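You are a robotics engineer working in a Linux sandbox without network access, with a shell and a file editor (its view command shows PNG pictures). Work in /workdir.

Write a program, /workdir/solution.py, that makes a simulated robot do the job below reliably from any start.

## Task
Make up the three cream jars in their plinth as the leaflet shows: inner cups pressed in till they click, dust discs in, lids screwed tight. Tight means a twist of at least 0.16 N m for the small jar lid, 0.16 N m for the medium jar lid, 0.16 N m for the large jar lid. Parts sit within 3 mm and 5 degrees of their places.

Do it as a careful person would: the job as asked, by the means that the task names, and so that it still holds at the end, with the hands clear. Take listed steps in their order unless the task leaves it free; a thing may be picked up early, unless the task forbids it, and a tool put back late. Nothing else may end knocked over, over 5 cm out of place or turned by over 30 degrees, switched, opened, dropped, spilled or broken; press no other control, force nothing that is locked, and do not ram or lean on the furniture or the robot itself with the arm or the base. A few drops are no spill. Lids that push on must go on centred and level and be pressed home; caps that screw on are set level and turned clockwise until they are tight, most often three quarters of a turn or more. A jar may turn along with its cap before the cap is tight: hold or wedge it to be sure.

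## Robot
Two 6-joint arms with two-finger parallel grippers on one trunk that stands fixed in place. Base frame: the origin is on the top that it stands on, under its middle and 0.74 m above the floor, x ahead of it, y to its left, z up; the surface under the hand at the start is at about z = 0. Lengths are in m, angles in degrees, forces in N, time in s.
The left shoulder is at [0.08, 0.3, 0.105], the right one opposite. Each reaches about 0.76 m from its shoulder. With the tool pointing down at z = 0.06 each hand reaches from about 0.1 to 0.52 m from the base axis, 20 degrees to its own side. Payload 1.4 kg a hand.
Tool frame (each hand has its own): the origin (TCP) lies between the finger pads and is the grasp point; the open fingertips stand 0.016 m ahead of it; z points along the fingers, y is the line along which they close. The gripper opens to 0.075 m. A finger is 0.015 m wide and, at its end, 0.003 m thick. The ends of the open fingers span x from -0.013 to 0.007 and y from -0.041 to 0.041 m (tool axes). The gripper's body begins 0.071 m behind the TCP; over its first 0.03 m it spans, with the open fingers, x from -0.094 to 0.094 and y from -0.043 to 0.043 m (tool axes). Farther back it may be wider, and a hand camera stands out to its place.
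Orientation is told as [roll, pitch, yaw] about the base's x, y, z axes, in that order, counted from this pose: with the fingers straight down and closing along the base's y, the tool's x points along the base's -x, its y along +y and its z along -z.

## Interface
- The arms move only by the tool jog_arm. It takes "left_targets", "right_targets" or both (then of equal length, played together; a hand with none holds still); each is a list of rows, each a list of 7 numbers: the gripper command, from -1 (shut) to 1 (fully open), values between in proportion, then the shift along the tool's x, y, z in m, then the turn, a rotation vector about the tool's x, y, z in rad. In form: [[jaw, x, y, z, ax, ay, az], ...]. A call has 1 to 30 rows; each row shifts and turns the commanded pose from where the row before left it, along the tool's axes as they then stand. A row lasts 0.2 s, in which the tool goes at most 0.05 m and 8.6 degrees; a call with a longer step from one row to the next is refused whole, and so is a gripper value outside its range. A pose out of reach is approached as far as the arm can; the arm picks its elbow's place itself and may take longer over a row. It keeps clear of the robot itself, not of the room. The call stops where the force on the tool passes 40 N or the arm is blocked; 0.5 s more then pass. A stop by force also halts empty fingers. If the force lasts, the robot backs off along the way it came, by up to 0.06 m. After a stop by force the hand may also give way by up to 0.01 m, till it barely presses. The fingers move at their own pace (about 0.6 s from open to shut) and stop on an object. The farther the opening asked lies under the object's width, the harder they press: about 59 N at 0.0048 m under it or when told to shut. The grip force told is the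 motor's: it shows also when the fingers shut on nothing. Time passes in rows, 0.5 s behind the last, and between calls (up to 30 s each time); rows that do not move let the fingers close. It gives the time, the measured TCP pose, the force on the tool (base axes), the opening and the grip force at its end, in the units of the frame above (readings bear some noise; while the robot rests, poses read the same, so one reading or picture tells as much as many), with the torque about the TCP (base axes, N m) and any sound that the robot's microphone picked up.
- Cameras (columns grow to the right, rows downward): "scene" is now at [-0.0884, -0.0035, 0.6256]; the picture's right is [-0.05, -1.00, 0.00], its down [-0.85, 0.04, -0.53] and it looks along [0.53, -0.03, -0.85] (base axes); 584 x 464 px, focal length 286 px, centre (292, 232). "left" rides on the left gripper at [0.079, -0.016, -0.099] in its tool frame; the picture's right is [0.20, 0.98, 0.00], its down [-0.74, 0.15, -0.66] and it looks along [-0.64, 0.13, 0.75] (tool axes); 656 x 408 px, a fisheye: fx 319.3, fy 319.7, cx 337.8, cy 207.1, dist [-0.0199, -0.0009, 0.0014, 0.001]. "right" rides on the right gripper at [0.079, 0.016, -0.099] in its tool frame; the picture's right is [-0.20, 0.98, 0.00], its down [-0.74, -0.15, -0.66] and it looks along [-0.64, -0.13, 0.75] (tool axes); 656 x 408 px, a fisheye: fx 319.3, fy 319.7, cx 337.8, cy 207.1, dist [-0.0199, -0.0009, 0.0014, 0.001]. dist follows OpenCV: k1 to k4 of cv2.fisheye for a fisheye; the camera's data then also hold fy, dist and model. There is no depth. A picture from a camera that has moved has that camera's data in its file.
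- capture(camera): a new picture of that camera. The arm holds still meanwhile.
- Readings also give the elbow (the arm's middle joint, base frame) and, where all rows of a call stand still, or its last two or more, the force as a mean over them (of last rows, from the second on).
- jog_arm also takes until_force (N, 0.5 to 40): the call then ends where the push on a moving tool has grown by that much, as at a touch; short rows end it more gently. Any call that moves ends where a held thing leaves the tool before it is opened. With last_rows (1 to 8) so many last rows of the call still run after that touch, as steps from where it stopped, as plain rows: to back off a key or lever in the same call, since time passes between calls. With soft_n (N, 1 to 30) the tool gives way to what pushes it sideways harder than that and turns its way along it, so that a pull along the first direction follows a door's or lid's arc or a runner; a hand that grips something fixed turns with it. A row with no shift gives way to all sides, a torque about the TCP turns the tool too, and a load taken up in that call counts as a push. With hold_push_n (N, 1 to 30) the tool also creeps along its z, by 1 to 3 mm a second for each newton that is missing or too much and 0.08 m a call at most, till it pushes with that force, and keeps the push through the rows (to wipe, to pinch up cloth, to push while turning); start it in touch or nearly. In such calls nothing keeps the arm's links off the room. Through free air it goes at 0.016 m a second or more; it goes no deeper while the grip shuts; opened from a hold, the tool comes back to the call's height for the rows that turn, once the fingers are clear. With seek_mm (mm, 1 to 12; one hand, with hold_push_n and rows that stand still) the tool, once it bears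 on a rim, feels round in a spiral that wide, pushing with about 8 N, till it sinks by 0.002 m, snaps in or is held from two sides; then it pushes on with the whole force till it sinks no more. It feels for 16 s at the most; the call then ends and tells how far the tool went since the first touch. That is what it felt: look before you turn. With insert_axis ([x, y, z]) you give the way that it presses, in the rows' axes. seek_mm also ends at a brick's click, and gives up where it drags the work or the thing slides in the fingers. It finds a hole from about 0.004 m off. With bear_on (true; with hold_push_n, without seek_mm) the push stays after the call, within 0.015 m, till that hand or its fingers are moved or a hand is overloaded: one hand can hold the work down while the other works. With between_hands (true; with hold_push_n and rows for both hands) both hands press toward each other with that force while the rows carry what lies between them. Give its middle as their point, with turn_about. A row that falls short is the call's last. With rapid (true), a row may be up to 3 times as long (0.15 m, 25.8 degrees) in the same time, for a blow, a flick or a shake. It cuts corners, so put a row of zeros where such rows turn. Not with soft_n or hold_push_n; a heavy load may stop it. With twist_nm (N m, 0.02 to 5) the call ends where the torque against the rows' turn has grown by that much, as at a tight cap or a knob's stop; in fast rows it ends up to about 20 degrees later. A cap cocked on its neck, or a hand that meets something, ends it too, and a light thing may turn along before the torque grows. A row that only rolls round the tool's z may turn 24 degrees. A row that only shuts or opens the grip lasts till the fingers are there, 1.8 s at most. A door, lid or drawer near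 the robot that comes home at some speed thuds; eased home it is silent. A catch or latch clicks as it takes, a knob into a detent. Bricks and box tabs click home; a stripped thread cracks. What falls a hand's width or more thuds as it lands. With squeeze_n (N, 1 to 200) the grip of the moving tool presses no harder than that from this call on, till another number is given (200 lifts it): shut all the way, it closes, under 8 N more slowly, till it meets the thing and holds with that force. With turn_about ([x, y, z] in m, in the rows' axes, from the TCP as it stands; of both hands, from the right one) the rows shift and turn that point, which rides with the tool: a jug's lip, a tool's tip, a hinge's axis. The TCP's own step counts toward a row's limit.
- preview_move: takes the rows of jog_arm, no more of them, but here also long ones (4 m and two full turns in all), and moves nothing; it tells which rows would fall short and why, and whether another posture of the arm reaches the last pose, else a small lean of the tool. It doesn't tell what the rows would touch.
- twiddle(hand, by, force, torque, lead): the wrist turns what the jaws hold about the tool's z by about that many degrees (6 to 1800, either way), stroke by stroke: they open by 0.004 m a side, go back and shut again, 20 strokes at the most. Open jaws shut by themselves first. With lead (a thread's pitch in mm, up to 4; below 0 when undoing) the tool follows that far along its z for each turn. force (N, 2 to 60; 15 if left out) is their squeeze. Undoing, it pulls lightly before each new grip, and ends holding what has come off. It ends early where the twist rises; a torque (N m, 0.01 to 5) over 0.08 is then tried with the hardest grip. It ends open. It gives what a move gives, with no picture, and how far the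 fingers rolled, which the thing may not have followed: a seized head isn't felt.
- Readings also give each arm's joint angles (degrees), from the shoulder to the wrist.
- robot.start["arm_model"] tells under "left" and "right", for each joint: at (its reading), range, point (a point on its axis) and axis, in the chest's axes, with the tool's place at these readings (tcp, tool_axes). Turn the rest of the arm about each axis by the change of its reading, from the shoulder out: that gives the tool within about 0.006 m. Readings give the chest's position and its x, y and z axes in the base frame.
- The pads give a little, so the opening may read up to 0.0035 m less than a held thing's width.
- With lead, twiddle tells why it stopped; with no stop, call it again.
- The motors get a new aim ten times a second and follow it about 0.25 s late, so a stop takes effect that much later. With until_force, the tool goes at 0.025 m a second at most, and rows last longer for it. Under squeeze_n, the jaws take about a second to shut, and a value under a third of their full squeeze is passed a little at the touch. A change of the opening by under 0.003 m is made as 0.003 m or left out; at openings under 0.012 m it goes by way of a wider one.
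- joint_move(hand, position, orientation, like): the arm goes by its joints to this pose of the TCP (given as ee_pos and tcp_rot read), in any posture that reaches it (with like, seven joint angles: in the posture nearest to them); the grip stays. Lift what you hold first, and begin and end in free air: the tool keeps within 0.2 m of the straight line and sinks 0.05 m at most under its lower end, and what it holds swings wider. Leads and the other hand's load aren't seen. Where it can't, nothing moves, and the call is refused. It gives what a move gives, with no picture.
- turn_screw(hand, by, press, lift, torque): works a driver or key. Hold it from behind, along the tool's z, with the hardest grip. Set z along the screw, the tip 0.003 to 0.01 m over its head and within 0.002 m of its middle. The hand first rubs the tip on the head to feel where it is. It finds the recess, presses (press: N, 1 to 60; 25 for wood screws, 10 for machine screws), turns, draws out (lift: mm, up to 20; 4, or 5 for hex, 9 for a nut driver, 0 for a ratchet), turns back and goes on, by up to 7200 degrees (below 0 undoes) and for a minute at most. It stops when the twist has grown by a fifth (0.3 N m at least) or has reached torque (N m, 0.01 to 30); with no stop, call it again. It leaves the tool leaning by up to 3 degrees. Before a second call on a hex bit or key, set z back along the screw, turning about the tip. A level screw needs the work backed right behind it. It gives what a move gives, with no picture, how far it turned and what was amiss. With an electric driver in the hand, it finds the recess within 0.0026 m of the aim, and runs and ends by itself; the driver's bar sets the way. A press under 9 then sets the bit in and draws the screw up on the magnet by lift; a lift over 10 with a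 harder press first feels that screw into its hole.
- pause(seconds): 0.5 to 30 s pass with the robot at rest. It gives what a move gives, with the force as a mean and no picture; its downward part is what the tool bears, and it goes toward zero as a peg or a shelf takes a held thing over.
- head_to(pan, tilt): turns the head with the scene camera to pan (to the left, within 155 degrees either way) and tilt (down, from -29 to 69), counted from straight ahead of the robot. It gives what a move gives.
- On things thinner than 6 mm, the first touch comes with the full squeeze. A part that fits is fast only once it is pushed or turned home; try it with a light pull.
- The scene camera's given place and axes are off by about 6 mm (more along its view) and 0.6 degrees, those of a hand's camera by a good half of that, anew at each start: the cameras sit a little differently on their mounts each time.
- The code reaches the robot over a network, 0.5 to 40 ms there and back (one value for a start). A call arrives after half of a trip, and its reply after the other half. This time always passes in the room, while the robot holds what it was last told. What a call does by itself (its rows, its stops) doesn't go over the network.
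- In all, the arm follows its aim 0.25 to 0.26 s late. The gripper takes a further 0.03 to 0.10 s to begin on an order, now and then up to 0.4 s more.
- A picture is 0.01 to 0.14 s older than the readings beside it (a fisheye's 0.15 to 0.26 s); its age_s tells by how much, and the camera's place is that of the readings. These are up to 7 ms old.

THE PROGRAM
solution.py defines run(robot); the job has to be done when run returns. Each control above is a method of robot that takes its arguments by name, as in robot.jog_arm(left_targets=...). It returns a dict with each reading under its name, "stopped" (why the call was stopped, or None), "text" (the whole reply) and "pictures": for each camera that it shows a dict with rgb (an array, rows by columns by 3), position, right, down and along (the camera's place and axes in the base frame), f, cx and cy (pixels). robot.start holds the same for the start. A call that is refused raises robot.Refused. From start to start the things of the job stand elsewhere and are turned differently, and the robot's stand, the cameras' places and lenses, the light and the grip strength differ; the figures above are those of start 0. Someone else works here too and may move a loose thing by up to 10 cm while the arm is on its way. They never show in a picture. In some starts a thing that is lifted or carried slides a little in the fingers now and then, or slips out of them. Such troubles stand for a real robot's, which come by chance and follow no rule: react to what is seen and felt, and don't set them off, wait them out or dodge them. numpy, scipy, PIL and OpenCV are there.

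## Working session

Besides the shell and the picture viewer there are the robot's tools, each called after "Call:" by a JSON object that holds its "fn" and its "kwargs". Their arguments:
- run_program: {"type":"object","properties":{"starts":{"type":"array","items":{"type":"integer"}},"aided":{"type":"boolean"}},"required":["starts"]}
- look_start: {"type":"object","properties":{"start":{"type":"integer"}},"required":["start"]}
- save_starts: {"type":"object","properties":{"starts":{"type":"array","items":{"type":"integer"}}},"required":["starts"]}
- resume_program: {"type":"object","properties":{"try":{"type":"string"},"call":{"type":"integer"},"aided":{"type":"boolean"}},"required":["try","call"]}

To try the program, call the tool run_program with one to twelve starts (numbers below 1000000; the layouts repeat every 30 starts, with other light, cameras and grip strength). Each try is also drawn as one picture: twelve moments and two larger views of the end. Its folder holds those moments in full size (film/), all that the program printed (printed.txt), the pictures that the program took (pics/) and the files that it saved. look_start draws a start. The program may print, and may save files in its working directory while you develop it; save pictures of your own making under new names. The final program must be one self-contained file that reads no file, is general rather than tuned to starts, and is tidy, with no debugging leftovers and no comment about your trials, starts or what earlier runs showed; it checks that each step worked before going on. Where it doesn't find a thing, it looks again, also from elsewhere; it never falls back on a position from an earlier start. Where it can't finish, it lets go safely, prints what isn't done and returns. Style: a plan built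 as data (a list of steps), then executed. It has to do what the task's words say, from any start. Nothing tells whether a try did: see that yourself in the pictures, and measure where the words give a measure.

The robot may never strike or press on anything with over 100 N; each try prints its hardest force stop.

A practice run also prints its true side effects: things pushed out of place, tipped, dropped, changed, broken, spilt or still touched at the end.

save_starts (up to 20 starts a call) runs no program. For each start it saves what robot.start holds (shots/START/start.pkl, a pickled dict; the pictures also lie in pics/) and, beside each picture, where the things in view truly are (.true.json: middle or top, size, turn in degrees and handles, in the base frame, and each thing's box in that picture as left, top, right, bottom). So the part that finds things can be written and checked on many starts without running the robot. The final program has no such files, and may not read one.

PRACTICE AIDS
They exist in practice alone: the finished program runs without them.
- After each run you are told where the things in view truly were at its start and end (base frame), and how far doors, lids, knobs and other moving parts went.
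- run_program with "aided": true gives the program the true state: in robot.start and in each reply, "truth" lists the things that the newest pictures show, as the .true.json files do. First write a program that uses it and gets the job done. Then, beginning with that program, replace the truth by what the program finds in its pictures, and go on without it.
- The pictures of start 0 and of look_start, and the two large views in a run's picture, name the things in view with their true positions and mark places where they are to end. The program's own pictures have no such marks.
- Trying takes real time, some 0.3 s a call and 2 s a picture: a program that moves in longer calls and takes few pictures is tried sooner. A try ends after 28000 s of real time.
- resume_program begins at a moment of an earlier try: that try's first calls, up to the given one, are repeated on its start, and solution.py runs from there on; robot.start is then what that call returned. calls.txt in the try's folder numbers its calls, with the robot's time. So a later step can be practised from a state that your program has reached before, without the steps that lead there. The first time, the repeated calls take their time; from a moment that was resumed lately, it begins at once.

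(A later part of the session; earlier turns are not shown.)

```bash
cd /workdir && wc -l src/*.py && cat src/a_math.py src/b_shapes.py
```

```text
   103 src/a_math.py
   269 src/b_shapes.py
   186 src/c_vision.py
   272 src/d_arm.py
   121 src/e_bench.py
   203 src/f_search.py
   227 src/g_moves.py
   187 src/h_grasps.py
   252 src/i_cell.py
   307 src/j_steps.py
  2127 total
"""Makes up three cream jars in their plinth, in the leaflet's order: jars, cups, discs, lids.

All places are told in a room frame that is tied to the plinth. Each arm is calibrated against the
plinth with its hand camera, and each part is found by fitting its edges to the pictures.
"""
import contextlib
import functools
import itertools
from dataclasses import dataclass

import cv2
import numpy as np
from scipy.optimize import least_squares, linear_sum_assignment
from scipy.spatial import ConvexHull

# ---------------------------------------------------------------- poses

DEG = np.pi / 180
X_AXIS, Y_AXIS, UP = np.eye(3)
TOOL_DOWN = np.diag([-1.0, 1.0, -1.0])


def rot(vector):
    return cv2.Rodrigues(np.asarray(vector, float))[0]


def rotvec(R):
    axis = np.array([R[2, 1] - R[1, 2], R[0, 2] - R[2, 0], R[1, 0] - R[0, 1]]) / 2
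    sine, cosine = np.linalg.norm(axis), (np.trace(R) - 1) / 2
    if sine < 1e-6:
        return axis if cosine > 0 else cv2.Rodrigues(np.array(R))[0].ravel()
    return axis / sine * np.arctan2(sine, cosine)


def pose(R=np.eye(3), p=(0, 0, 0)):
    M = np.eye(4)
    M[:3, :3], M[:3, 3] = R, p
    return M


def inverse(M):
    return pose(M[:3, :3].T, -M[:3, :3].T @ M[:3, 3])


def carry(M, points):
    return np.asarray(points) @ M[:3, :3].T + M[:3, 3]


def step_pose(step):
    """The pose of a shift and a rotation vector."""
    return pose(rot(step[3:]), step[:3])


def pose_step(M):
    return np.r_[M[:3, 3], rotvec(M[:3, :3])]


def shifted(M, shift):
    return pose(M[:3, :3], M[:3, 3] + shift)


def unit(v):
    v = np.asarray(v, float)
    return v / (np.linalg.norm(v, axis=-1, keepdims=True) + 1e-12)


def dot(a, b):
    return (a * b).sum(-1)


def angle(a, b):
    return np.arccos(np.clip(dot(unit(a), unit(b)), -1, 1))


def swing(a, b):
    """The least rotation that takes direction a to direction b."""
    return rot(unit(np.cross(a, b)) * angle(a, b))


def heading(yaw):
    return np.array([np.cos(yaw), np.sin(yaw), 0.0])


def wrap(value, period=2 * np.pi):
    return (value + period / 2) % period - period / 2


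def between(A, B, share):
    turn = rotvec(A[:3, :3].T @ B[:3, :3])
    return pose(A[:3, :3] @ rot(turn * share), A[:3, 3] + (B[:3, 3] - A[:3, 3]) * share)


def tilt(M):
    return angle(M[:3, 2], UP)


def bearing(v):
    return np.arctan2(v[1], v[0])


def turned(M, R, point):
    """A pose turned about a point."""
    return pose(R, point - R @ point) @ M
from a_math import *
# ---------------------------------------------------------------- shapes

# Colour keys: which of a picture's three channels rises on stepping onto a face across its edge.
LIGHT, PINK, GOLD = np.eye(3)
DARK, ANY, UNSEEN = -LIGHT, np.zeros(3), np.full(3, np.nan)
CHANNELS = np.array([[0.33, 0.34, 0.33], [1.0, -1.0, 0.0], [0.5, 0.25, -0.75]], np.float32)


class Ring:
    """A solid ring or cylinder about the z axis."""

    def __init__(self, inner, outer, low, high):
        self.inner, self.outer, self.low, self.high = inner, outer, low, high

    def cuts(self, points, eye, margin):
        """Whether the solid, grown by margin, stands between each point and the eye."""
        ray = eye - points
        rise = np.where(np.abs(ray[:, 2]) < 1e-9, 1e-9, ray[:, 2])
        ends = (np.array([[self.low - margin], [self.high + margin]]) - points[:, 2]) / rise
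        first, last = ends.min(0).clip(0, 1), ends.max(0).clip(0, 1)
        start, ray = points[:, :2], ray[:, :2]
        nearest = np.clip(-dot(start, ray) / (dot(ray, ray) + 1e-12), first, last)
        radius = [np.linalg.norm(start + t[:, None] * ray, axis=1) for t in (nearest, first, last)]
        return ((last > first) & (radius[0] < self.outer + margin)
                & (np.maximum(radius[1], radius[2]) > self.inner - margin))

    def gap(self, points):
        """About how far each point lies outside the solid."""
        radius, z = np.hypot(points[:, 0], points[:, 1]), points[:, 2]
        return np.max([radius - self.outer, z - self.high, self.low - z], axis=0)

    def corners(self):
        turn = np.arange(24) * 15 * DEG
        return np.array([[self.outer * np.cos(a), self.outer * np.sin(a), z]
                         for a in turn for z in (self.low, self.high)])


class Hull:
    """A convex solid."""

    def __init__(self, vertices):
        self.vertices = np.array(vertices, float)
        self.planes = np.unique(ConvexHull(self.vertices).equations.round(7), axis=0)

    def cuts(self, points, eye, margin):
        depth = points @ self.planes[:, :3].T + self.planes[:, 3] - margin
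        rate = (eye - points) @ self.planes[:, :3].T
        rate = np.where(np.abs(rate) < 1e-12, 1e-12, rate)
        first = np.where(rate < 0, -depth / rate, 0).max(1).clip(0, None)
        last = np.where(rate > 0, -depth / rate, 1).min(1).clip(None, 1)
        return last > first

    def gap(self, points):
        return (points @ self.planes[:, :3].T + self.planes[:, 3]).max(1)

    def corners(self):
        return self.vertices


def box(xs, ys, zs):
    return Hull(list(itertools.product(xs, ys, zs)))


def block(half_x, half_y, low, high):
    return box((-half_x, half_x), (-half_y, half_y), (low, high))


def edge(points, tangents, face, other, outline, crease=UNSEEN, fillet=0.0):
    """Samples of an edge between two faces, as rows.

    outline is the colour key where just one of the faces shows, crease the key for stepping onto
    the first face where both show."""
    n = len(points)
    columns = [points, tangents, face, other, outline, crease]
    return np.hstack([np.broadcast_to(c, (n, 3)) for c in columns] + [np.full((n, 1), fillet)])


def line(a, b, face, other, outline, crease=UNSEEN, fillet=0.0, count=10):
    a, b = np.array(a, float), np.array(b, float)
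    share = (np.arange(count) + 0.7) / (count + 0.4)
    return edge(a + (b - a) * share[:, None], unit(b - a), face, other, outline, crease, fillet)


def circle(radius, z, face, wall, outline, crease=UNSEEN, count=56):
    """The edge between a flat face and a wall that looks outward (1) or inward (-1)."""
    turn = (np.arange(count) + 0.5) * 2 * np.pi / count
    radial = np.c_[np.cos(turn), np.sin(turn), np.zeros(count)]
    return edge(radial * radius + UP * z, np.cross(UP, radial), face, wall * radial, outline, crease)


def underside(radius, z):
    """A circle that counts only when it is seen from below."""
    rows = circle(radius, z, -UP, 1, LIGHT, LIGHT)
    rows[:, 9:12] = 0.05 * rows[:, 9:12] - UP
    return rows


def square(middle, half, face, wall, outline, crease=UNSEEN, fillet=0.0, counts=(10, 10)):
    """The same as circle, for a rectangle."""
    rows = []
    for (out, along), sign in itertools.product(((0, 1), (1, 0)), (1, -1)):
        normal, span = sign * np.eye(3)[out], np.eye(3)[along] * half[along]
        centre = np.array(middle) + normal * half[out]
        rows.append(line(centre - span, centre + span, face, wall * normal, outline, crease, fillet,
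                         counts[along]))
    return np.vstack(rows)


def posts(half, low, high, outline, crease=UNSEEN, fillet=0.0, count=8):
    """The four upright edges of a block."""
    return np.vstack([line((a * half[0], b * half[1], low), (a * half[0], b * half[1], high),
                           a * X_AXIS, b * Y_AXIS, outline, crease, fillet, count)
                      for a, b in itertools.product((1, -1), repeat=2)])


class Shape:
    """A thing's solids, its edges and its round walls (radius, low, high, colour key)."""

    def __init__(self, solids, edges, walls=()):
        self.solids, self.edges, self.walls = solids, np.vstack(edges), walls
        self.corners = np.vstack([solid.corners() for solid in solids])
        self.middle = (self.corners.min(0) + self.corners.max(0)) / 2
        self.extent = np.linalg.norm(self.corners - self.middle, axis=1).max()

    def gap(self, points):
        return np.min([solid.gap(points) for solid in self.solids], axis=0)

    def hides(self, points, eye, margin):
        return np.any([solid.cuts(points, eye, margin) for solid in self.solids], axis=0)

    def contour(self, eye):
        """Edge points, their outward directions, colour keys and visibility, as seen from eye."""
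        rows = [self.edges]
        for (radius, low, high, key), side in itertools.product(self.walls, (1, -1)):
            spread = np.arccos(min(1.0, radius / (np.hypot(*eye[:2]) + 1e-9)))
            radial = heading(np.arctan2(eye[1], eye[0]) + side * spread)
            toward = side * np.cross(radial, UP)
            rows.append(line(radius * radial + UP * low, radius * radial + UP * high,
                             radial + toward, radial - toward, key, count=8))
        rows = np.vstack(rows)
        points, tangents, face, other, outline, crease = np.split(rows[:, :18], 6, axis=1)
        sight = unit(eye - points)
        facing = np.c_[dot(face, sight), dot(other, sight)]
        both = facing.min(1) > 0
        outward = unit(np.cross(tangents, sight))
        outward *= np.sign(dot(outward, np.where(both[:, None], other - face, other + face)))[:, None]
        keys = np.where(both[:, None], crease, outline)
        points = points + outward * rows[:, 18:]
        seen = (facing.max(1) > 0.03) & ~np.isnan(keys[:, 0]) & ~self.hides(points, eye, -0.0003)
        return points, outward, np.nan_to_num(keys), seen


class Group:
    """Shapes at fixed places to one another, to be fitted as one."""

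    def __init__(self, members):
        self.members = members

    def contour(self, eye):
        contours = []
        for shape, place in self.members:
            points, outward, keys, seen = shape.contour(carry(inverse(place), eye))
            points = carry(place, points)
            for other, there in self.members:
                if other is not shape:
                    seen[seen] = ~other.hides(carry(inverse(there), points[seen]), carry(inverse(there), eye), 0.0005)
            contours.append((points, outward @ place[:3, :3].T, keys, seen))
        return [np.concatenate(column) for column in zip(*contours)]


def jar_shape(half, height):
    shoulder, neck, bore, fillet = height - 0.0088, half - 0.0037, half - 0.007, 0.0015
    core = (half - fillet, half - fillet)
    edges = [square((0, 0, shoulder - fillet), core, UP, 1, PINK, fillet=fillet),
             square((0, 0, fillet), core, -UP, 1, PINK, fillet=fillet),
             posts(core, fillet, shoulder - fillet, PINK, fillet=fillet),
             circle(neck, height, UP, 1, PINK), circle(bore, height, UP, -1, LIGHT, LIGHT)]
    solids = [block(half - fillet / 2, half - fillet / 2, fillet / 2, shoulder - fillet / 2),
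              Ring(bore, neck, shoulder - fillet, height)]
    return Shape(solids, edges)


def cup_shape(half, height):
    flange, body, bore, lip, foot = half - 0.0046, half - 0.0071, half - 0.009, 0.0015, 0.002
    edges = [circle(flange, height, UP, 1, ANY, ANY), circle(bore, height, UP, -1, LIGHT, LIGHT),
             circle(body, foot, -UP, 1, ANY, ANY)]
    solids = [Ring(bore, body, foot, height - lip), Ring(bore, flange, height - lip, height),
              Ring(0, bore, 0, foot)]
    return Shape(solids, edges, [(body, foot, height - lip, ANY)])


def disc_shape(half, height):
    radius, plug, deck, plate, tab = half - 0.00475, half - 0.0105, 0.0077, 0.0015, (0.00855, 0.00125)
    edges = [circle(radius, deck, UP, 1, LIGHT, LIGHT, count=72),
             square((0, 0, height), tab, UP, 1, ANY, ANY, counts=(8, 1)),
             square((0, 0, deck), tab, -UP, 1, ANY, counts=(8, 1)),
             posts(tab, deck, height, ANY, count=3),
             underside(radius, deck - plate), underside(plug, 0)]
    solids = [Ring(0, plug, 0, deck - plate), Ring(0, radius, deck - plate, deck), block(*tab, deck, height)]
    return Shape(solids, edges)


def lid_shape(half, height):
    bore = half - 0.002
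    edges = [circle(half, height - 0.0003, UP, 1, GOLD, ANY), circle(half, 0, -UP, 1, GOLD - 0.4 * PINK),
             circle(bore, 0, -UP, -1, ANY, ANY)]
    solids = [Ring(bore, half, 0, height), Ring(0, half, height - 0.002, height)]
    return Shape(solids, edges, [(half, 0, height, GOLD)])


# A finger's sections from its tip back: z, near x, far x, inner and outer y beyond the half opening.
FINGER = np.array([[15.5, 6.8, -5.0, 0.15, 2.75], [-11.3, 6.8, -28.2, 0.9, 7.5], [-44, 7, -58, 3.1, 21.1]]) / 1000
TIP = FINGER[0, 0]
BITE = 0.006         # how far behind the tips the fingers bear on a part


@functools.cache
def hand_shape(opening):
    solids, edges = [box((-0.09, 0.012), (-0.06, 0.06), (-0.1, -0.066))], []
    for side in (1, -1):
        rings = np.array([[(x, side * (opening / 2 + y), z)
                           for x, y in ((close, inner), (close, outer), (far, outer), (far, inner))]
                          for z, close, far, inner, outer in FINGER])
        solids.append(Hull(np.vstack([rings[2], rings[2] + (0, side * 0.003, -0.025)])))
        for level, (end, root) in enumerate(zip(rings, rings[1:])):
            across, along = end + root - np.roll(end + root, 1, 0), end - root + np.roll(end - root, 1, 0)
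            faces = side * unit(np.cross(across, along))
            solids.append(Hull(np.vstack([end, root])))
            edges += [line(end[k], root[k], faces[k], faces[(k + 1) % 4], DARK, count=12) for k in (0, 1, 3)]
            if level == 0:
                edges += [line(end[k - 1], end[k], UP, faces[k], DARK, count=3) for k in (0, 1)]
    return Shape(solids, edges)


# The plinth's frame lies in the middle of its top.
PLINTH_HALF, PLINTH_TOP, POCKET_DEPTH = (0.044, 0.128), 0.032, 0.0092
POCKETS = [(0.005, 0.084, 0.0217), (0.005, 0.008, 0.0257), (0.005, -0.076, 0.0297)]
BOARD_HALF, BOARD_TOP, BOARD_SHIFT = (0.14, 0.335), 0.008, 0.002


def plinth_shape():
    """A floor's edge is hollow, so its key is the other way round."""
    wide, long = PLINTH_HALF
    edges = [square((0, 0, 0), PLINTH_HALF, UP, 1, DARK, LIGHT, counts=(10, 30))]
    spans, done = [], long
    for x, y, half in POCKETS:
        edges += [square((x, y, 0), (half, half), UP, -1, DARK, LIGHT),
                  square((x, y, -POCKET_DEPTH), (half, half), UP, -1, UNSEEN, DARK)]
        spans += [((-wide, wide), (y + half, done)), ((-wide, x - half), (y - half, y + half)),
                  ((x + half, wide), (y - half, y + half))]
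        done = y - half
    spans.append(((-wide, wide), (-long, done)))
    heights = (BOARD_TOP - PLINTH_TOP, 0)
    return Shape([box(xs, ys, heights) for xs, ys in spans], edges)


def leaflet_shape(half, margin):
    """The leaflet leans back from the middle of its foot."""
    back, high = 0.153, 0.265
    face = unit([-high, 0, back])
    edges = [line((back, -half, high), (back, half, high), face, X_AXIS, LIGHT, count=24)]
    edges += [line((0, y, 0), (back, y, high), face, X_AXIS + y * Y_AXIS / 20, LIGHT, count=20) for y in (-half, half)]
    section = ((-margin, 0), (back - margin, high + margin), (back + 0.04, high + margin), (back + 0.04, 0))
    return Shape([Hull([(x, side * (half + margin), z) for x, z in section for side in (1, -1)])], edges)


PLINTH = plinth_shape()
LEAFLET_HALF, LEAFLET_NEAR = 0.21, (0.168, 0.03, 0)      # about where it stands from the board's middle
```

```bash
cd /workdir && cat src/c_vision.py
```

```text
from b_shapes import *
# ---------------------------------------------------------------- pictures and edge fitting

EDGE_BIAS = 0.25     # pixels by which an edge is seen toward its bright side
GOLD_BIAS = 0.4      # pixels by which a gold thing looks smaller than it is
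EDGE_NOISE = 0.7     # pixels; generous, since neighbouring samples err alike
PAD = 64


def camera_pose(data):
    left, _, right = np.linalg.svd(np.array([data["right"], data["down"], data["along"]]).T)
    return pose(left @ right, data["position"])


class Lens:
    def __init__(self, data):
        self.focal = np.array([data["f"], data.get("fy", data["f"])])
        self.centre = np.array([data["cx"], data["cy"]])
        self.dist = data.get("dist")
        self.size = np.array(data["rgb"].shape[1::-1])

    def project(self, points):
        if self.dist is None:
            return points[..., :2] / np.maximum(points[..., 2:], 1e-6) * self.focal + self.centre
        off = np.linalg.norm(points[..., :2], axis=-1, keepdims=True) + 1e-12
        theta = np.arctan2(off, points[..., 2:])
        bent = theta * np.polyval([*self.dist[::-1], 1], theta ** 2)
        return points[..., :2] / off * bent * self.focal + self.centre

    def covers(self, pixels, margin=4):
        inside = ((pixels > margin) & (pixels < self.size - 1 - margin)).all(-1)
        if self.dist is None:
            return inside
        return inside & (np.linalg.norm((pixels - self.centre) / self.focal, axis=-1) < 0.98)


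@dataclass
class Fit:
    pose: np.ndarray      # in the room
    info: np.ndarray      # inverse covariance of a step in the thing's own axes, by its edges alone
    support: float        # share of the edges in view that the picture bears out
    view: float           # share of the edges facing the camera that are in view
    count: int            # edge samples borne out
    breadth: float = 0.0  # the support across the way that the fewest of these edges run

    @property
    def evidence(self):
        """Edge samples borne out, less a share of those that are not."""
        return self.count * (1 - 0.6 * (1 - self.support) / max(self.support, 0.01))


def shares(pixels):
    """How much of a contour's length each of its samples stands for."""
    apart = ((pixels[:, None] - pixels) ** 2).sum(2)
    lengths = 1 / np.exp(-apart / (0.004 * apart.max() + 1e-9)).sum(1)
    return lengths / lengths.sum()


class Picture(Lens):
    """A picture with its camera's pose in the room and the things known to stand in the way."""

    def __init__(self, data, camera, blockers=()):
        super().__init__(data)
        self.camera, self.blockers = camera, list(blockers)
        self.rgb = np.float32(data["rgb"])
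        self.channels = self.rgb @ CHANNELS.T
        grain = self.channels - cv2.blur(self.channels, (3, 3))
        self.faint = 1.5 + 2.0 * np.median(np.abs(grain[::3, ::3]), axis=(0, 1))
        self.slopes = {}

    def pixels(self, points):
        return self.project(carry(inverse(self.camera), points))

    def hidden(self, points, blockers=(), margin=0.0012):
        found = np.zeros(len(points), bool)
        rays = unit(points - self.camera[:3, 3])
        for shape, place in [*self.blockers, *blockers]:
            toward = carry(place, shape.middle) - self.camera[:3, 3]
            close = toward @ toward - (rays @ toward) ** 2 < (shape.extent + margin) ** 2
            if close.any():
                back = inverse(place)
                found[close] |= shape.hides(carry(back, points[close]), carry(back, self.camera[:3, 3]), margin)
        return found

    def edges(self, shape, place, blockers=()):
        """A shape's edge samples in view: points, pixels, normals, keys, and their share of all."""
        points, outward, keys, seen = shape.contour(carry(inverse(place), self.camera[:3, 3]))
        points, outward, keys = points[seen], outward[seen], keys[seen]
        there = carry(place, points)
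        pixels = self.pixels(there)
        tangents = np.cross(outward @ place[:3, :3].T, there - self.camera[:3, 3])
        along = unit(self.pixels(there + 1e-3 * tangents) - pixels)
        normals = np.c_[-along[:, 1], along[:, 0]]
        normals *= np.sign(dot(normals, self.pixels(carry(place, points + 1e-4 * outward)) - pixels))[:, None]
        keep = self.covers(pixels) & ~self.hidden(there, blockers)
        return points[keep], pixels[keep], normals[keep], keys[keep], keep.sum() / max(len(keep), 1)

    def measure(self, pixels, normals, keys, reach):
        """How far along each normal the likeliest edge lies, and how clear it is (0 to 1)."""
        steps = np.arange(-reach - 1.5, reach + 1.6, 0.5)
        across = pixels[:, None] + steps[None, :, None] * normals[:, None]
        along = np.c_[-normals[:, 1], normals[:, 0]][:, None]
        left, centre, right = (cv2.remap(self.channels, np.float32(across + k * along), None, cv2.INTER_LINEAR,
                                         borderMode=cv2.BORDER_REPLICATE) / self.faint for k in (-1.2, 0, 1.2))
        profile, steps = (left + centre + right) / 3, steps[1:-1]
        rise, skew = profile[:, :-2] - profile[:, 2:], (left - right)[:, 1:-1] / 2.4
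        keyed = np.abs(keys).sum(1, keepdims=True) > 0
        strength = np.where(keyed, dot(rise, keys[:, None]).clip(0), np.linalg.norm(rise * [1, 0.5, 0.5], axis=2))
        peaks = np.zeros_like(strength)
        middle = strength[:, 2:-2]
        peaks[:, 2:-2] = middle * ((middle >= strength[:, 1:-3]) & (middle >= strength[:, 3:-1]))
        best = np.argmax(peaks / (peaks + 4) * np.exp(-0.5 * (steps / reach) ** 2), 1).clip(2, len(steps) - 3)
        rows, near = np.arange(len(best)), np.arange(-2, 3)
        weights = (strength[rows[:, None], best[:, None] + near] - 0.4 * strength[rows, best, None]).clip(1e-9)
        offsets = steps[best] + 0.5 * (weights @ near) / weights.sum(1)
        offsets += EDGE_BIAS * np.tanh(rise[rows, best, 0] / 3) + GOLD_BIAS * (keys @ GOLD)
        askew = np.linalg.norm(skew[rows, best] * np.where(keyed, np.abs(keys), [1, 0.5, 0.5]), axis=1)
        return offsets, ((peaks[rows, best] - 0.7) / 1.5).clip(0, 1) * (1.5 - 2 * askew / (peaks[rows, best] + 1e-9)).clip(0, 1)

    def fit(self, shape, place, prior, blockers=(), reaches=(4, 3, 2, 1.5)):
        """Moves a shape onto its edges. prior(pose) gives misfits in standard deviations."""
        for reach in reaches:
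            points, pixels, normals, keys, view = self.edges(shape, place, blockers)
            if len(points) < 8:
                return Fit(place, np.zeros((6, 6)), 0.0, view, 0)
            offsets, clear = self.measure(pixels, normals, keys, reach)
            moved = self.pixels(carry(place, points + 1e-5 * np.eye(3)[:, None]))
            pull = dot(moved - pixels, normals).T / 1e-5
            slope = np.c_[pull, np.cross(points, pull)]
            misfit = prior(place)
            bias = np.stack([prior(place @ step_pose(1e-5 * e)) - misfit for e in np.eye(6)], 1) / 1e-5
            step = np.zeros(6)
            for width in (reach, reach / 2, reach / 3, reach / 3):
                weights = clear / (1 + ((offsets - slope @ step) / width) ** 2) / EDGE_NOISE ** 2
                info = slope.T @ (weights[:, None] * slope)
                step = np.linalg.solve(info + bias.T @ bias + np.eye(6),
                                       slope.T @ (weights * offsets) - bias.T @ misfit)
            place = place @ step_pose(step)
            borne = clear * np.exp(-0.5 * ((offsets - slope @ step) / 0.7) ** 2)
        lengths = borne * shares(pixels)
        breadth = np.linalg.eigvalsh(normals.T @ (lengths[:, None] * normals))[0]
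        return Fit(place, info, float(lengths.sum()), view, int(borne.sum()), float(breadth))

    def slope(self, blur):
        if blur not in self.slopes:
            soft = cv2.GaussianBlur(self.channels, (0, 0), blur) * blur / self.faint
            planes = [np.pad(np.gradient(soft, axis=a), ((PAD, PAD), (PAD, PAD), (0, 0))) for a in (1, 0)]
            self.slopes[blur] = [np.ascontiguousarray(p.transpose(2, 0, 1), np.float32) for p in planes]
        return self.slopes[blur]

    def search(self, shape, places, reach, blockers=(), keep=3):
        """Slides each guess across the picture by up to reach (m); gives the best few poses."""
        found = []
        for place in places:
            _, pixels, normals, keys, _ = self.edges(shape, place, blockers)
            if len(pixels) < 8:
                continue
            sight = place[:3, 3] - self.camera[:3, 3]
            span = int(min(PAD - 2, reach * self.focal[0] / np.linalg.norm(sight) + 1))
            stride = 1 if span < 10 else 2
            slope_x, slope_y = self.slope(0.8 * stride)
            shifts = np.mgrid[-span:span + 1:stride, -span:span + 1:stride].reshape(2, -1).T
            column, row = (np.round(pixels).astype(int) + PAD).T
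            index = np.ravel_multi_index((np.abs(keys).argmax(1), row, column), slope_x.shape)
            index = index[:, None] + shifts @ [1, slope_x.shape[2]]
            x, y, nx, ny = slope_x.take(index), slope_y.take(index), *np.float32(normals.T[:, :, None])
            sign = np.float32(keys.sum(1, keepdims=True))
            rise = -(x * nx + y * ny)
            rise = (np.where(sign == 0, np.abs(rise), rise * sign) - np.abs(x * ny - y * nx)).clip(0)
            scores = (rise / (rise + 1.5)).sum(0) / (len(pixels) + 10)
            side = unit(np.cross(sight, self.camera[:3, 1]))
            ways = np.array([side, unit(np.cross(sight, side))])
            rates = (self.pixels(place[:3, 3] + 1e-4 * ways) - self.pixels(place[:3, 3])) / 1e-4
            found.append((scores.max(), shifted(place, np.linalg.solve(rates.T, shifts[scores.argmax()]) @ ways)))
        return [place for _, place in sorted(found, key=lambda item: -item[0])[:keep]]

    def find(self, shape, places, reach, prior, blockers=(), keep=3):
        fits = [self.fit(shape, place, prior(place), blockers)
                for place in self.search(shape, places, reach, blockers, keep)]
        return max(fits, key=lambda fit: fit.evidence, default=Fit(places[0], np.zeros((6, 6)), 0.0, 0.0, 0))


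def near(place, shift, turn):
    """A prior: about this pose, within shift (m) and turn (rad) along its own axes."""
    back, spread = inverse(place), np.r_[np.broadcast_to(shift, 3), np.broadcast_to(turn, 3)]
    return lambda other: pose_step(back @ other) / spread
```

```bash
cd /workdir && cat src/d_arm.py src/e_bench.py
```

```text
from c_vision import *
# ---------------------------------------------------------------- the arm's chain and its errors

JOINTS = [0, 1, 3, 4, 5, 6]
# Errors of an arm: its base (shift, turn), its joints' zeros, its camera's mount (shift, turn).
ERROR_MEAN = np.r_[0.003, 0, -0.003, 0, -0.9 * DEG, 0, np.zeros(12)]
ERROR_SPREAD = np.r_[0.012, 0.01, 0.005, np.array([0.5, 0.5, 1, 0.7, 0.7, 0.7, 2.5, 2, 2.5]) * DEG,
                     [0.004] * 3, [0.25 * DEG] * 3]
VIEW_SPREAD = np.r_[[0.0005] * 3, [0.13 * DEG] * 3]
CALIBRATION_VIEWS, MOST_VIEWS = 8, 24
# The robot keeps these balls round its hand (x, y, z, radius) off the column under each shoulder.
GUARDS = np.array([[0.098, -0.02, -0.088, 0.072], [-0.019, 0, -0.051, 0.125], [-0.121, 0, -0.065, 0.14]])
COLUMN_TOPS = np.array([0.117, 0.4])     # of the arm's own, and of the other arm


class Chain:
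    """The arm's joints as the motors read them, and where the tool then truly is."""

    def __init__(self, start, side):
        model, chest = start["arm_model"][side], np.array(start["chest position"])
        axes = unit(np.array(model["axis"])[JOINTS])
        # In both arms, the first and the last joint are counted counter-clockwise from above.
        self.signs = np.array([np.sign(axes[0, 2]), 1, 1, 1, 1, np.sign(axes[5, 2])])
        self.points, self.axes = np.array(model["point"])[JOINTS] + chest, axes * self.signs[:, None]
        self.home = np.radians(model["at"])[JOINTS] * self.signs
        self.limits = np.sort(np.radians(model["range"])[JOINTS] * self.signs[:, None])
        self.limits[2, 0] = 20 * DEG
        left, _, right = np.linalg.svd(np.array(model["tool_axes"]).T)
        self.tool = pose(left @ right, model["tcp"] + chest)
        self.told_mount = inverse(self.read(self.home)) @ camera_pose(start["pictures"][side])
        self.columns = self.points[0, :2] * np.array([(1, 1), (1, -1)])
        self.guards = GUARDS[:, :3] * (1, np.sign(self.points[0, 1]), 1)
        self.errors = ERROR_MEAN.copy()
        self.views, self.finger_views = [], []

    def links(self, joints):
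        M, points, axes = np.eye(4), [], []
        for point, axis, turn in zip(self.points, self.axes, joints - self.home):
            points.append(carry(M, point))
            axes.append(M[:3, :3] @ axis)
            R = rot(axis * turn)
            M = M @ pose(R, point - R @ point)
        return M @ self.tool, np.array(points), np.array(axes)

    def read(self, joints):
        return self.links(joints)[0]

    def true(self, joints, errors=None):
        errors = self.errors if errors is None else errors
        return step_pose(errors[:6]) @ self.read(joints + errors[6:12])

    def mount(self, errors=None):
        return step_pose((self.errors if errors is None else errors)[12:]) @ self.told_mount

    def solve(self, goal, joints):
        """The joints that read as this pose, or None."""
        for _ in range(14):
            M, points, axes = self.links(joints)
            miss = np.r_[goal[:3, 3] - M[:3, 3], 0.2 * rotvec(goal[:3, :3] @ M[:3, :3].T)]
            if np.linalg.norm(miss) < 2e-5:
                return joints
            slope = np.vstack([np.cross(axes, M[:3, 3] - points).T, 0.2 * axes.T])
            step = np.linalg.solve(slope.T @ slope + 1e-6 * np.eye(6), slope.T @ miss)
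            joints = joints + step * min(1, 0.5 / np.abs(step).max())
        return None

    def reach(self, goal):
        """The joints that truly bring the tool to this pose, whatever their limits, or None."""
        out = carry(goal @ inverse(self.tool), self.points[3]) - self.points[0]
        shoulder, elbow = (np.interp(np.hypot(*out[:2]), (0.12, 0.36, 0.47), angles) * DEG
                           for angles in ((-32, 21, 45), (140, 90, 55)))
        lean = np.arcsin(np.clip(goal[:3, 2] @ heading(bearing(out)), -1, 1))
        roll = wrap(np.arctan2(-goal[0, 1], goal[1, 1]) - bearing(out))
        guess = np.array([bearing(out), shoulder, elbow, np.pi - shoulder - elbow - lean, np.pi / 2, roll])
        if abs(roll) > 145 * DEG:
            return None
        joints = self.solve(inverse(step_pose(self.errors[:6])) @ goal, guess)
        return None if joints is None else joints - self.errors[6:12]

    def room(self, joints):
        """How far the joints are from their limits, or about how far from bringing the hand to a column."""
        if joints is None:
            return -np.inf
        balls = carry(self.read(joints), self.guards)[:, None]
        gaps = np.hypot(np.linalg.norm(balls[..., :2] - self.columns, axis=2), (balls[..., 2] - COLUMN_TOPS).clip(0))
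        return min(*(joints - self.limits[:, 0]), *(self.limits[:, 1] - joints), (gaps - GUARDS[:, 3:]).min() / 0.2)

    def learn_fingers(self, seen, info):
        """Takes in a view of the fingers: the tool's pose as seen from the camera."""
        spread = np.linalg.inv(info + np.eye(6)) + np.diag(VIEW_SPREAD ** 2) / 4
        self.finger_views.append((inverse(seen), np.linalg.cholesky(np.linalg.inv(spread)).T))
        self.adjust()

    def learn_plinth(self, joints, seen, info, plinth):
        """Takes in a view of the plinth: its pose as seen from the camera at these joints."""
        spread = np.linalg.inv(info + np.eye(6)) + np.diag(VIEW_SPREAD ** 2)
        self.views.append((joints, inverse(seen), np.linalg.cholesky(np.linalg.inv(spread)).T, plinth))
        if len(self.views) > MOST_VIEWS:
            apart = [min(np.linalg.norm(a[0] - b[0]) for b in self.views if b is not a) for a in self.views]
            self.views.pop(int(np.argmin(apart)))
        self.adjust()

    def adjust(self):
        def misfit(errors):
            mount = self.mount(errors)
            rows = [weight @ pose_step(back @ inverse(self.true(joints, errors) @ mount) @ plinth)
                    for joints, back, weight, plinth in self.views]
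            rows += [weight @ pose_step(back @ inverse(mount)) for back, weight in self.finger_views]
            return np.concatenate(rows + [(errors - ERROR_MEAN) / ERROR_SPREAD])

        self.errors = least_squares(misfit, self.errors, x_scale=ERROR_SPREAD, loss="soft_l1", f_scale=2,
                                    max_nfev=6 if len(self.views) < 10 else 3).x


# ---------------------------------------------------------------- moving an arm

OPEN = 0.075
PLAY = 0.13 * DEG           # backlash of the first joint, to either side
ROW_SHIFT, ROW_TURN = 0.035, 8 * DEG
JOINT_MARGIN = 1.5 * DEG


class Trouble(Exception):
    """A step did not go as it should."""


class Arm:
    """One arm. Its poses are the tool's true ones, in the room."""

    def __init__(self, robot, side):
        self.robot, self.side, self.sign = robot, side, 1 if side == "left" else -1
        self.chain = Chain(robot.start, side)
        self.base = self.chain.points[0] * (1, 1, 0)
        self.trim = np.eye(4)        # what the last look found amiss with the calibration here
        self.jaw, self.play, self.joints = OPEN, np.zeros(6), self.chain.home
        self.held, self.grip = None, None       # the part in the fingers and its pose in the tool's frame
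        self.span = 0.0                         # its width between them
        self.snaps = 0
        self.take(robot.start)

    def take(self, reply):
        roll, pitch, yaw = np.radians(reply[f"{self.side}_tcp_rot"])
        self.read = pose(rot(UP * yaw) @ rot(Y_AXIS * pitch) @ rot(X_AXIS * roll) @ TOOL_DOWN,
                         reply[f"{self.side}_ee_pos"])
        told = np.radians(reply[f"{self.side}_joint angles"])[JOINTS] * self.chain.signs
        joints = self.chain.solve(self.read, told)
        joints = told if joints is None else joints
        self.play[0] = np.clip(self.play[0] - (joints[0] - self.joints[0]), -PLAY, PLAY)
        self.joints, self.reply = joints, reply
        self.opening = reply[f"{self.side}_gripper_width"]
        self.snaps += any(line.startswith("heard") and "snap" in line for line in reply["text"].splitlines())
        return reply

    @property
    def tool(self):
        return self.trim @ self.chain.true(self.joints + self.play)

    def joints_for(self, goal):
        return self.chain.reach(inverse(self.trim) @ goal)

    def reaches(self, goal, margin=JOINT_MARGIN):
        return self.chain.room(self.joints_for(goal)) > margin

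    def azimuth(self, point):
        return bearing(point - self.base)

    def leaned(self, goal, pivot=None, most=44 * DEG):
        """The pose, leaning outward about a point as far as the arm needs to reach it, or None."""
        across = np.cross(heading(self.azimuth(goal[:3, 3])), UP)
        for lean in np.r_[0:6 * DEG:DEG, 6 * DEG:44 * DEG:2 * DEG]:
            other = turned(goal, rot(across * lean), goal[:3, 3] if pivot is None else pivot)
            if lean <= most and self.reaches(other):
                return other
        return None

    def targets(self, steps):
        return {f"{self.side}_targets": [[2 * self.jaw / OPEN - 1, *map(float, step)] for step in steps]}

    def allows(self, goal):
        """Asks the robot whether it would let the tool get to a pose."""
        reads = [self.read, *map(self.chain.read, np.linspace(self.joints, self.joints_for(goal), 7)[1:])]
        reply = self.robot.preview_move(**self.targets(pose_step(inverse(a) @ b) for a, b in zip(reads, reads[1:])))
        return "6" not in str(reply.get(f"{self.side} hand would fall short", "")).split("(")[0]

    def jog(self, steps, **options):
        """Plays steps of the tool in its own axes, and gives the last reply."""
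        for first in range(0, len(steps), 30):
            reply = self.take(self.robot.jog_arm(**self.targets(steps[first:first + 30]), **options))
            if self.held and "left the tool" in (reply["stopped"] or ""):
                self.lose()
            if reply["stopped"]:
                break
        return reply

    def lose(self):
        """Notes where the held part left the fingers."""
        part, self.held = self.held, None
        part.trace = carry(self.tool @ self.grip, part.shape.middle)
        self.spread(self.span + 0.012)
        raise Trouble("it slipped out of the fingers")

    def check_hold(self):
        if self.opening < max(0.0012, self.span - 0.012):
            self.lose()

    def masks(self, eye, point):
        """Whether the arm stands between an eye and a point."""
        joints = self.chain.links(self.joints)[1]
        bones = np.vstack([np.linspace(a, b, 8) for a, b in zip([self.base, *joints], joints)])
        return np.linalg.norm(np.cross(bones - eye, unit(point - eye)), axis=1).min() < 0.04

    def follow(self, reads, pace=1.0, **options):
        """Goes through poses as the motors read them."""
        steps = []
        for A, B in zip([self.read, *reads], reads):
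            step = pose_step(inverse(A) @ B)
            count = int(max(np.linalg.norm(step[:3]) / ROW_SHIFT, np.linalg.norm(step[3:]) / ROW_TURN) / pace) + 1
            marks = [between(A, B, k / count) for k in range(count + 1)]
            steps += [pose_step(inverse(a) @ b) for a, b in zip(marks, marks[1:])]
        return self.jog(steps, **options)

    def glide(self, goal, pace=1.0, **options):
        """Goes straight to a pose near by."""
        joints = self.joints_for(goal)
        if joints is None:
            return self.follow([self.read @ inverse(self.tool) @ goal], pace, **options)
        return self.follow([self.chain.read(joints - self.play)], pace, **options)

    def miss(self, goal, point=(0, 0, 0)):
        """By how much a point of the tool, and the tool's bearing, fall short of a goal."""
        tool = self.tool
        return carry(goal, point) - carry(tool, point), np.linalg.norm(rotvec(goal[:3, :3] @ tool[:3, :3].T))

    def settle(self, goal, within, point=(0, 0, 0), height=0.0015, tries=8):
        """Creeps up on a pose against the joints' friction; tells whether it got there."""
        for attempt in range(tries + 1):
            shift, turn = self.miss(goal, point)
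            if np.hypot(*shift[:2]) < within and abs(shift[2]) < height and turn < 0.9 * DEG:
                return True
            if attempt == tries or self.glide(goal)["stopped"]:
                return False

    def draw(self, goal):
        """Goes to a pose near by, and keeps on till the soft joints have followed."""
        way = unit(self.miss(goal)[0])
        for _ in range(4):
            if self.glide(goal, 0.5)["stopped"] or self.miss(goal)[0] @ way < 0.003:
                break

    def feel_to(self, goal, point, force):
        """Goes gently to a pose near by, and tells whether it got there without meeting anything."""
        touches = 0
        for _ in range(6):
            touches += bool(self.glide(goal, 0.3, until_force=force)["stopped"])
            if touches > 1 or np.linalg.norm(self.miss(goal, point)[0]) < 0.004:
                break
        return np.linalg.norm(self.miss(goal, point)[0]) < 0.006

    def ease(self):
        """Takes off the push that the soft joints keep from a press."""
        self.still(12, hold_push_n=1)

    def still(self, rows, **options):
        return self.jog(np.zeros((rows, 6)), **options)

    def spread(self, opening):
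        self.jaw = float(np.clip(opening, 0, OPEN))
        self.still(2)

    def shut(self, squeeze):
        self.jaw = 0.0
        self.still(6, squeeze_n=squeeze)
from d_arm import *
# ---------------------------------------------------------------- the parts and the bench

SIZES = {"small": 0.021, "medium": 0.025, "large": 0.029}      # half the width of a jar
HEIGHTS = {"jar": (0.038, 0.043, 0.046), "cup": (0.0345, 0.0395, 0.0425), "disc": (0.016,) * 3, "lid": (0.025,) * 3}
SHAPES = {"jar": jar_shape, "cup": cup_shape, "disc": disc_shape, "lid": lid_shape}
NAMES = {"jar": "outer jar", "cup": "inner cup", "disc": "dust disc", "lid": "jar lid"}


class Part:
    """A part's frame lies in the middle of its bottom."""

    def __init__(self, kind, size):
        self.kind, self.size, self.name = kind, size, f"{list(SIZES)[size]} {NAMES[kind]}"
        self.half, self.height = list(SIZES.values())[size], HEIGHTS[kind][size]
        self.shape = SHAPES[kind](self.half, self.height)
        self.period = {"jar": 90 * DEG, "disc": 180 * DEG}.get(kind)
        self.width = {"jar": 2 * self.half, "cup": 2 * self.half - 0.01, "disc": 0.0025, "lid": 2 * self.half}[kind]
        self.tips = self.height - {"jar": 0.024, "cup": 0.008, "disc": 0.0068, "lid": 0.016}[kind]
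        self.squeeze = {"jar": 25, "cup": 10, "disc": 15, "lid": 35}[kind]
        self.colour = {"jar": PINK, "lid": GOLD}.get(kind, LIGHT).argmax()
        self.pose = None
        self.sure = False        # seen by a hand camera at that pose
        self.trace = None        # where it left a hand, till it has been looked for there
        self.home = False        # put in its place
        self.clicked = False
        self.sweeps = 0

    @property
    def middle(self):
        return carry(self.pose, self.shape.middle)


def solid(*solids):
    return Shape(list(solids), [np.zeros((0, 19))])


MAST = solid(Ring(0, 0.055, 0, 0.03), Ring(0, 0.035, 0, 0.6))
# In the board's frame: other people's things lie to its left, and a wall stands to its right.
SURROUNDS = solid(Hull([(x, y, z) for front, side, z in ((0.012, 0.378, 0), (0.012, 0.378, 0.04), (0.06, 0.45, 0.12))
                        for x in (front, 0.3) for y in (side, 0.7)]),
                  box((-0.6, 0.4), (-0.8, -0.67), (0, 0.5)))


@functools.cache
def hand_points(opening):
    """Points on the outside of the hand."""
    levels = np.r_[TIP:-0.015:-0.005, -0.02:-0.07:-0.008]
    sections = np.array([np.interp(-levels, -FINGER[:, 0], column) for column in FINGER.T]).T
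    fingers = [(x, side * (opening / 2 + y), z) for z, (_, close, far, inner, outer) in zip(levels, sections)
               for x in np.linspace(close, far, 4) for y in (inner, outer) for side in (1, -1)]
    body = itertools.product(np.linspace(-0.094, 0.098, 9), np.linspace(-0.045, 0.045, 5), (-0.071, -0.12))
    wrist = [(-0.044 + 0.055 * np.cos(a), 0.055 * np.sin(a), z) for a in np.arange(8) * 45 * DEG for z in (-0.17, -0.22)]
    return np.array([*fingers, *body, *wrist])


class Bench:
    """What is known of where things are."""

    def __init__(self):
        self.plinth = self.board = None
        self.leaflet = None      # its shape and its pose
        self.parts = {(kind, size): Part(kind, size) for kind in SHAPES for size in range(3)}

    def loose(self):
        return [part for part in self.parts.values() if not part.home]

    def stack(self, part):
        """The parts of the same jar."""
        return [self.parts[kind, part.size] for kind in SHAPES]

    def placed(self, but=()):
        return [(part.shape, part.pose) for part in self.parts.values() if part.pose is not None and part not in but]

    def things(self, but=()):
        return self.placed(but) + [(PLINTH, self.plinth)]

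    def lay_out(self, plinth):
        """Starts from the plinth's place. The leaflet is taken to be wide until it has been seen."""
        self.plinth, self.board = plinth, plinth @ pose(p=(BOARD_SHIFT, 0, -PLINTH_TOP))
        self.leaflet = leaflet_shape(LEAFLET_HALF + 0.08, 0.015), self.board @ pose(p=LEAFLET_NEAR)

    def move_plinth(self, place):
        for part in self.parts.values():
            if part.home:
                part.pose = place @ inverse(self.plinth) @ part.pose
        self.plinth = place

    def on_plinth(self, points, margin=0.0):
        return (np.abs(carry(inverse(self.plinth), points)[..., :2]) - PLINTH_HALF).max(-1) < margin

    def on_table(self, points):
        x, y = np.moveaxis(carry(inverse(self.board), points)[..., :2], -1, 0)
        return (x > -0.4) & (np.abs(y) < 0.64)

    def off_board(self, points):
        """How far points lie outside the board's edge, along each of its axes."""
        return np.abs(carry(inverse(self.board), points)[..., :2]) - BOARD_HALF

    def ground(self, points, margin=0.0):
        return np.where(self.off_board(points).max(-1) < margin, BOARD_TOP, 0.0)

    def clearance(self, points, but=()):
        """The least gap between these points and anything but the ground."""
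        gaps = [0.05]
        for shape, place in [*self.things(but), self.leaflet, (SURROUNDS, self.board), (MAST, np.eye(4))]:
            close = np.linalg.norm(points - carry(place, shape.middle), axis=1) < shape.extent + 0.03
            if close.any():
                gaps.append(shape.gap(carry(inverse(place), points[close])).min())
        return min(gaps)

    def headroom(self, points):
        return (points[:, 2] - self.ground(points, 0.002)).min()

    def seat(self, part):
        """Where a part is to end."""
        jar = self.parts["jar", part.size]
        if part is jar:
            return self.plinth @ pose(p=(*POCKETS[part.size][:2], -POCKET_DEPTH))
        rise = {"cup": 0.0015 - part.height, "disc": 0.0015 - 0.0062, "lid": -0.0085}[part.kind]
        return jar.pose @ pose(p=UP * (jar.height + rise))
```

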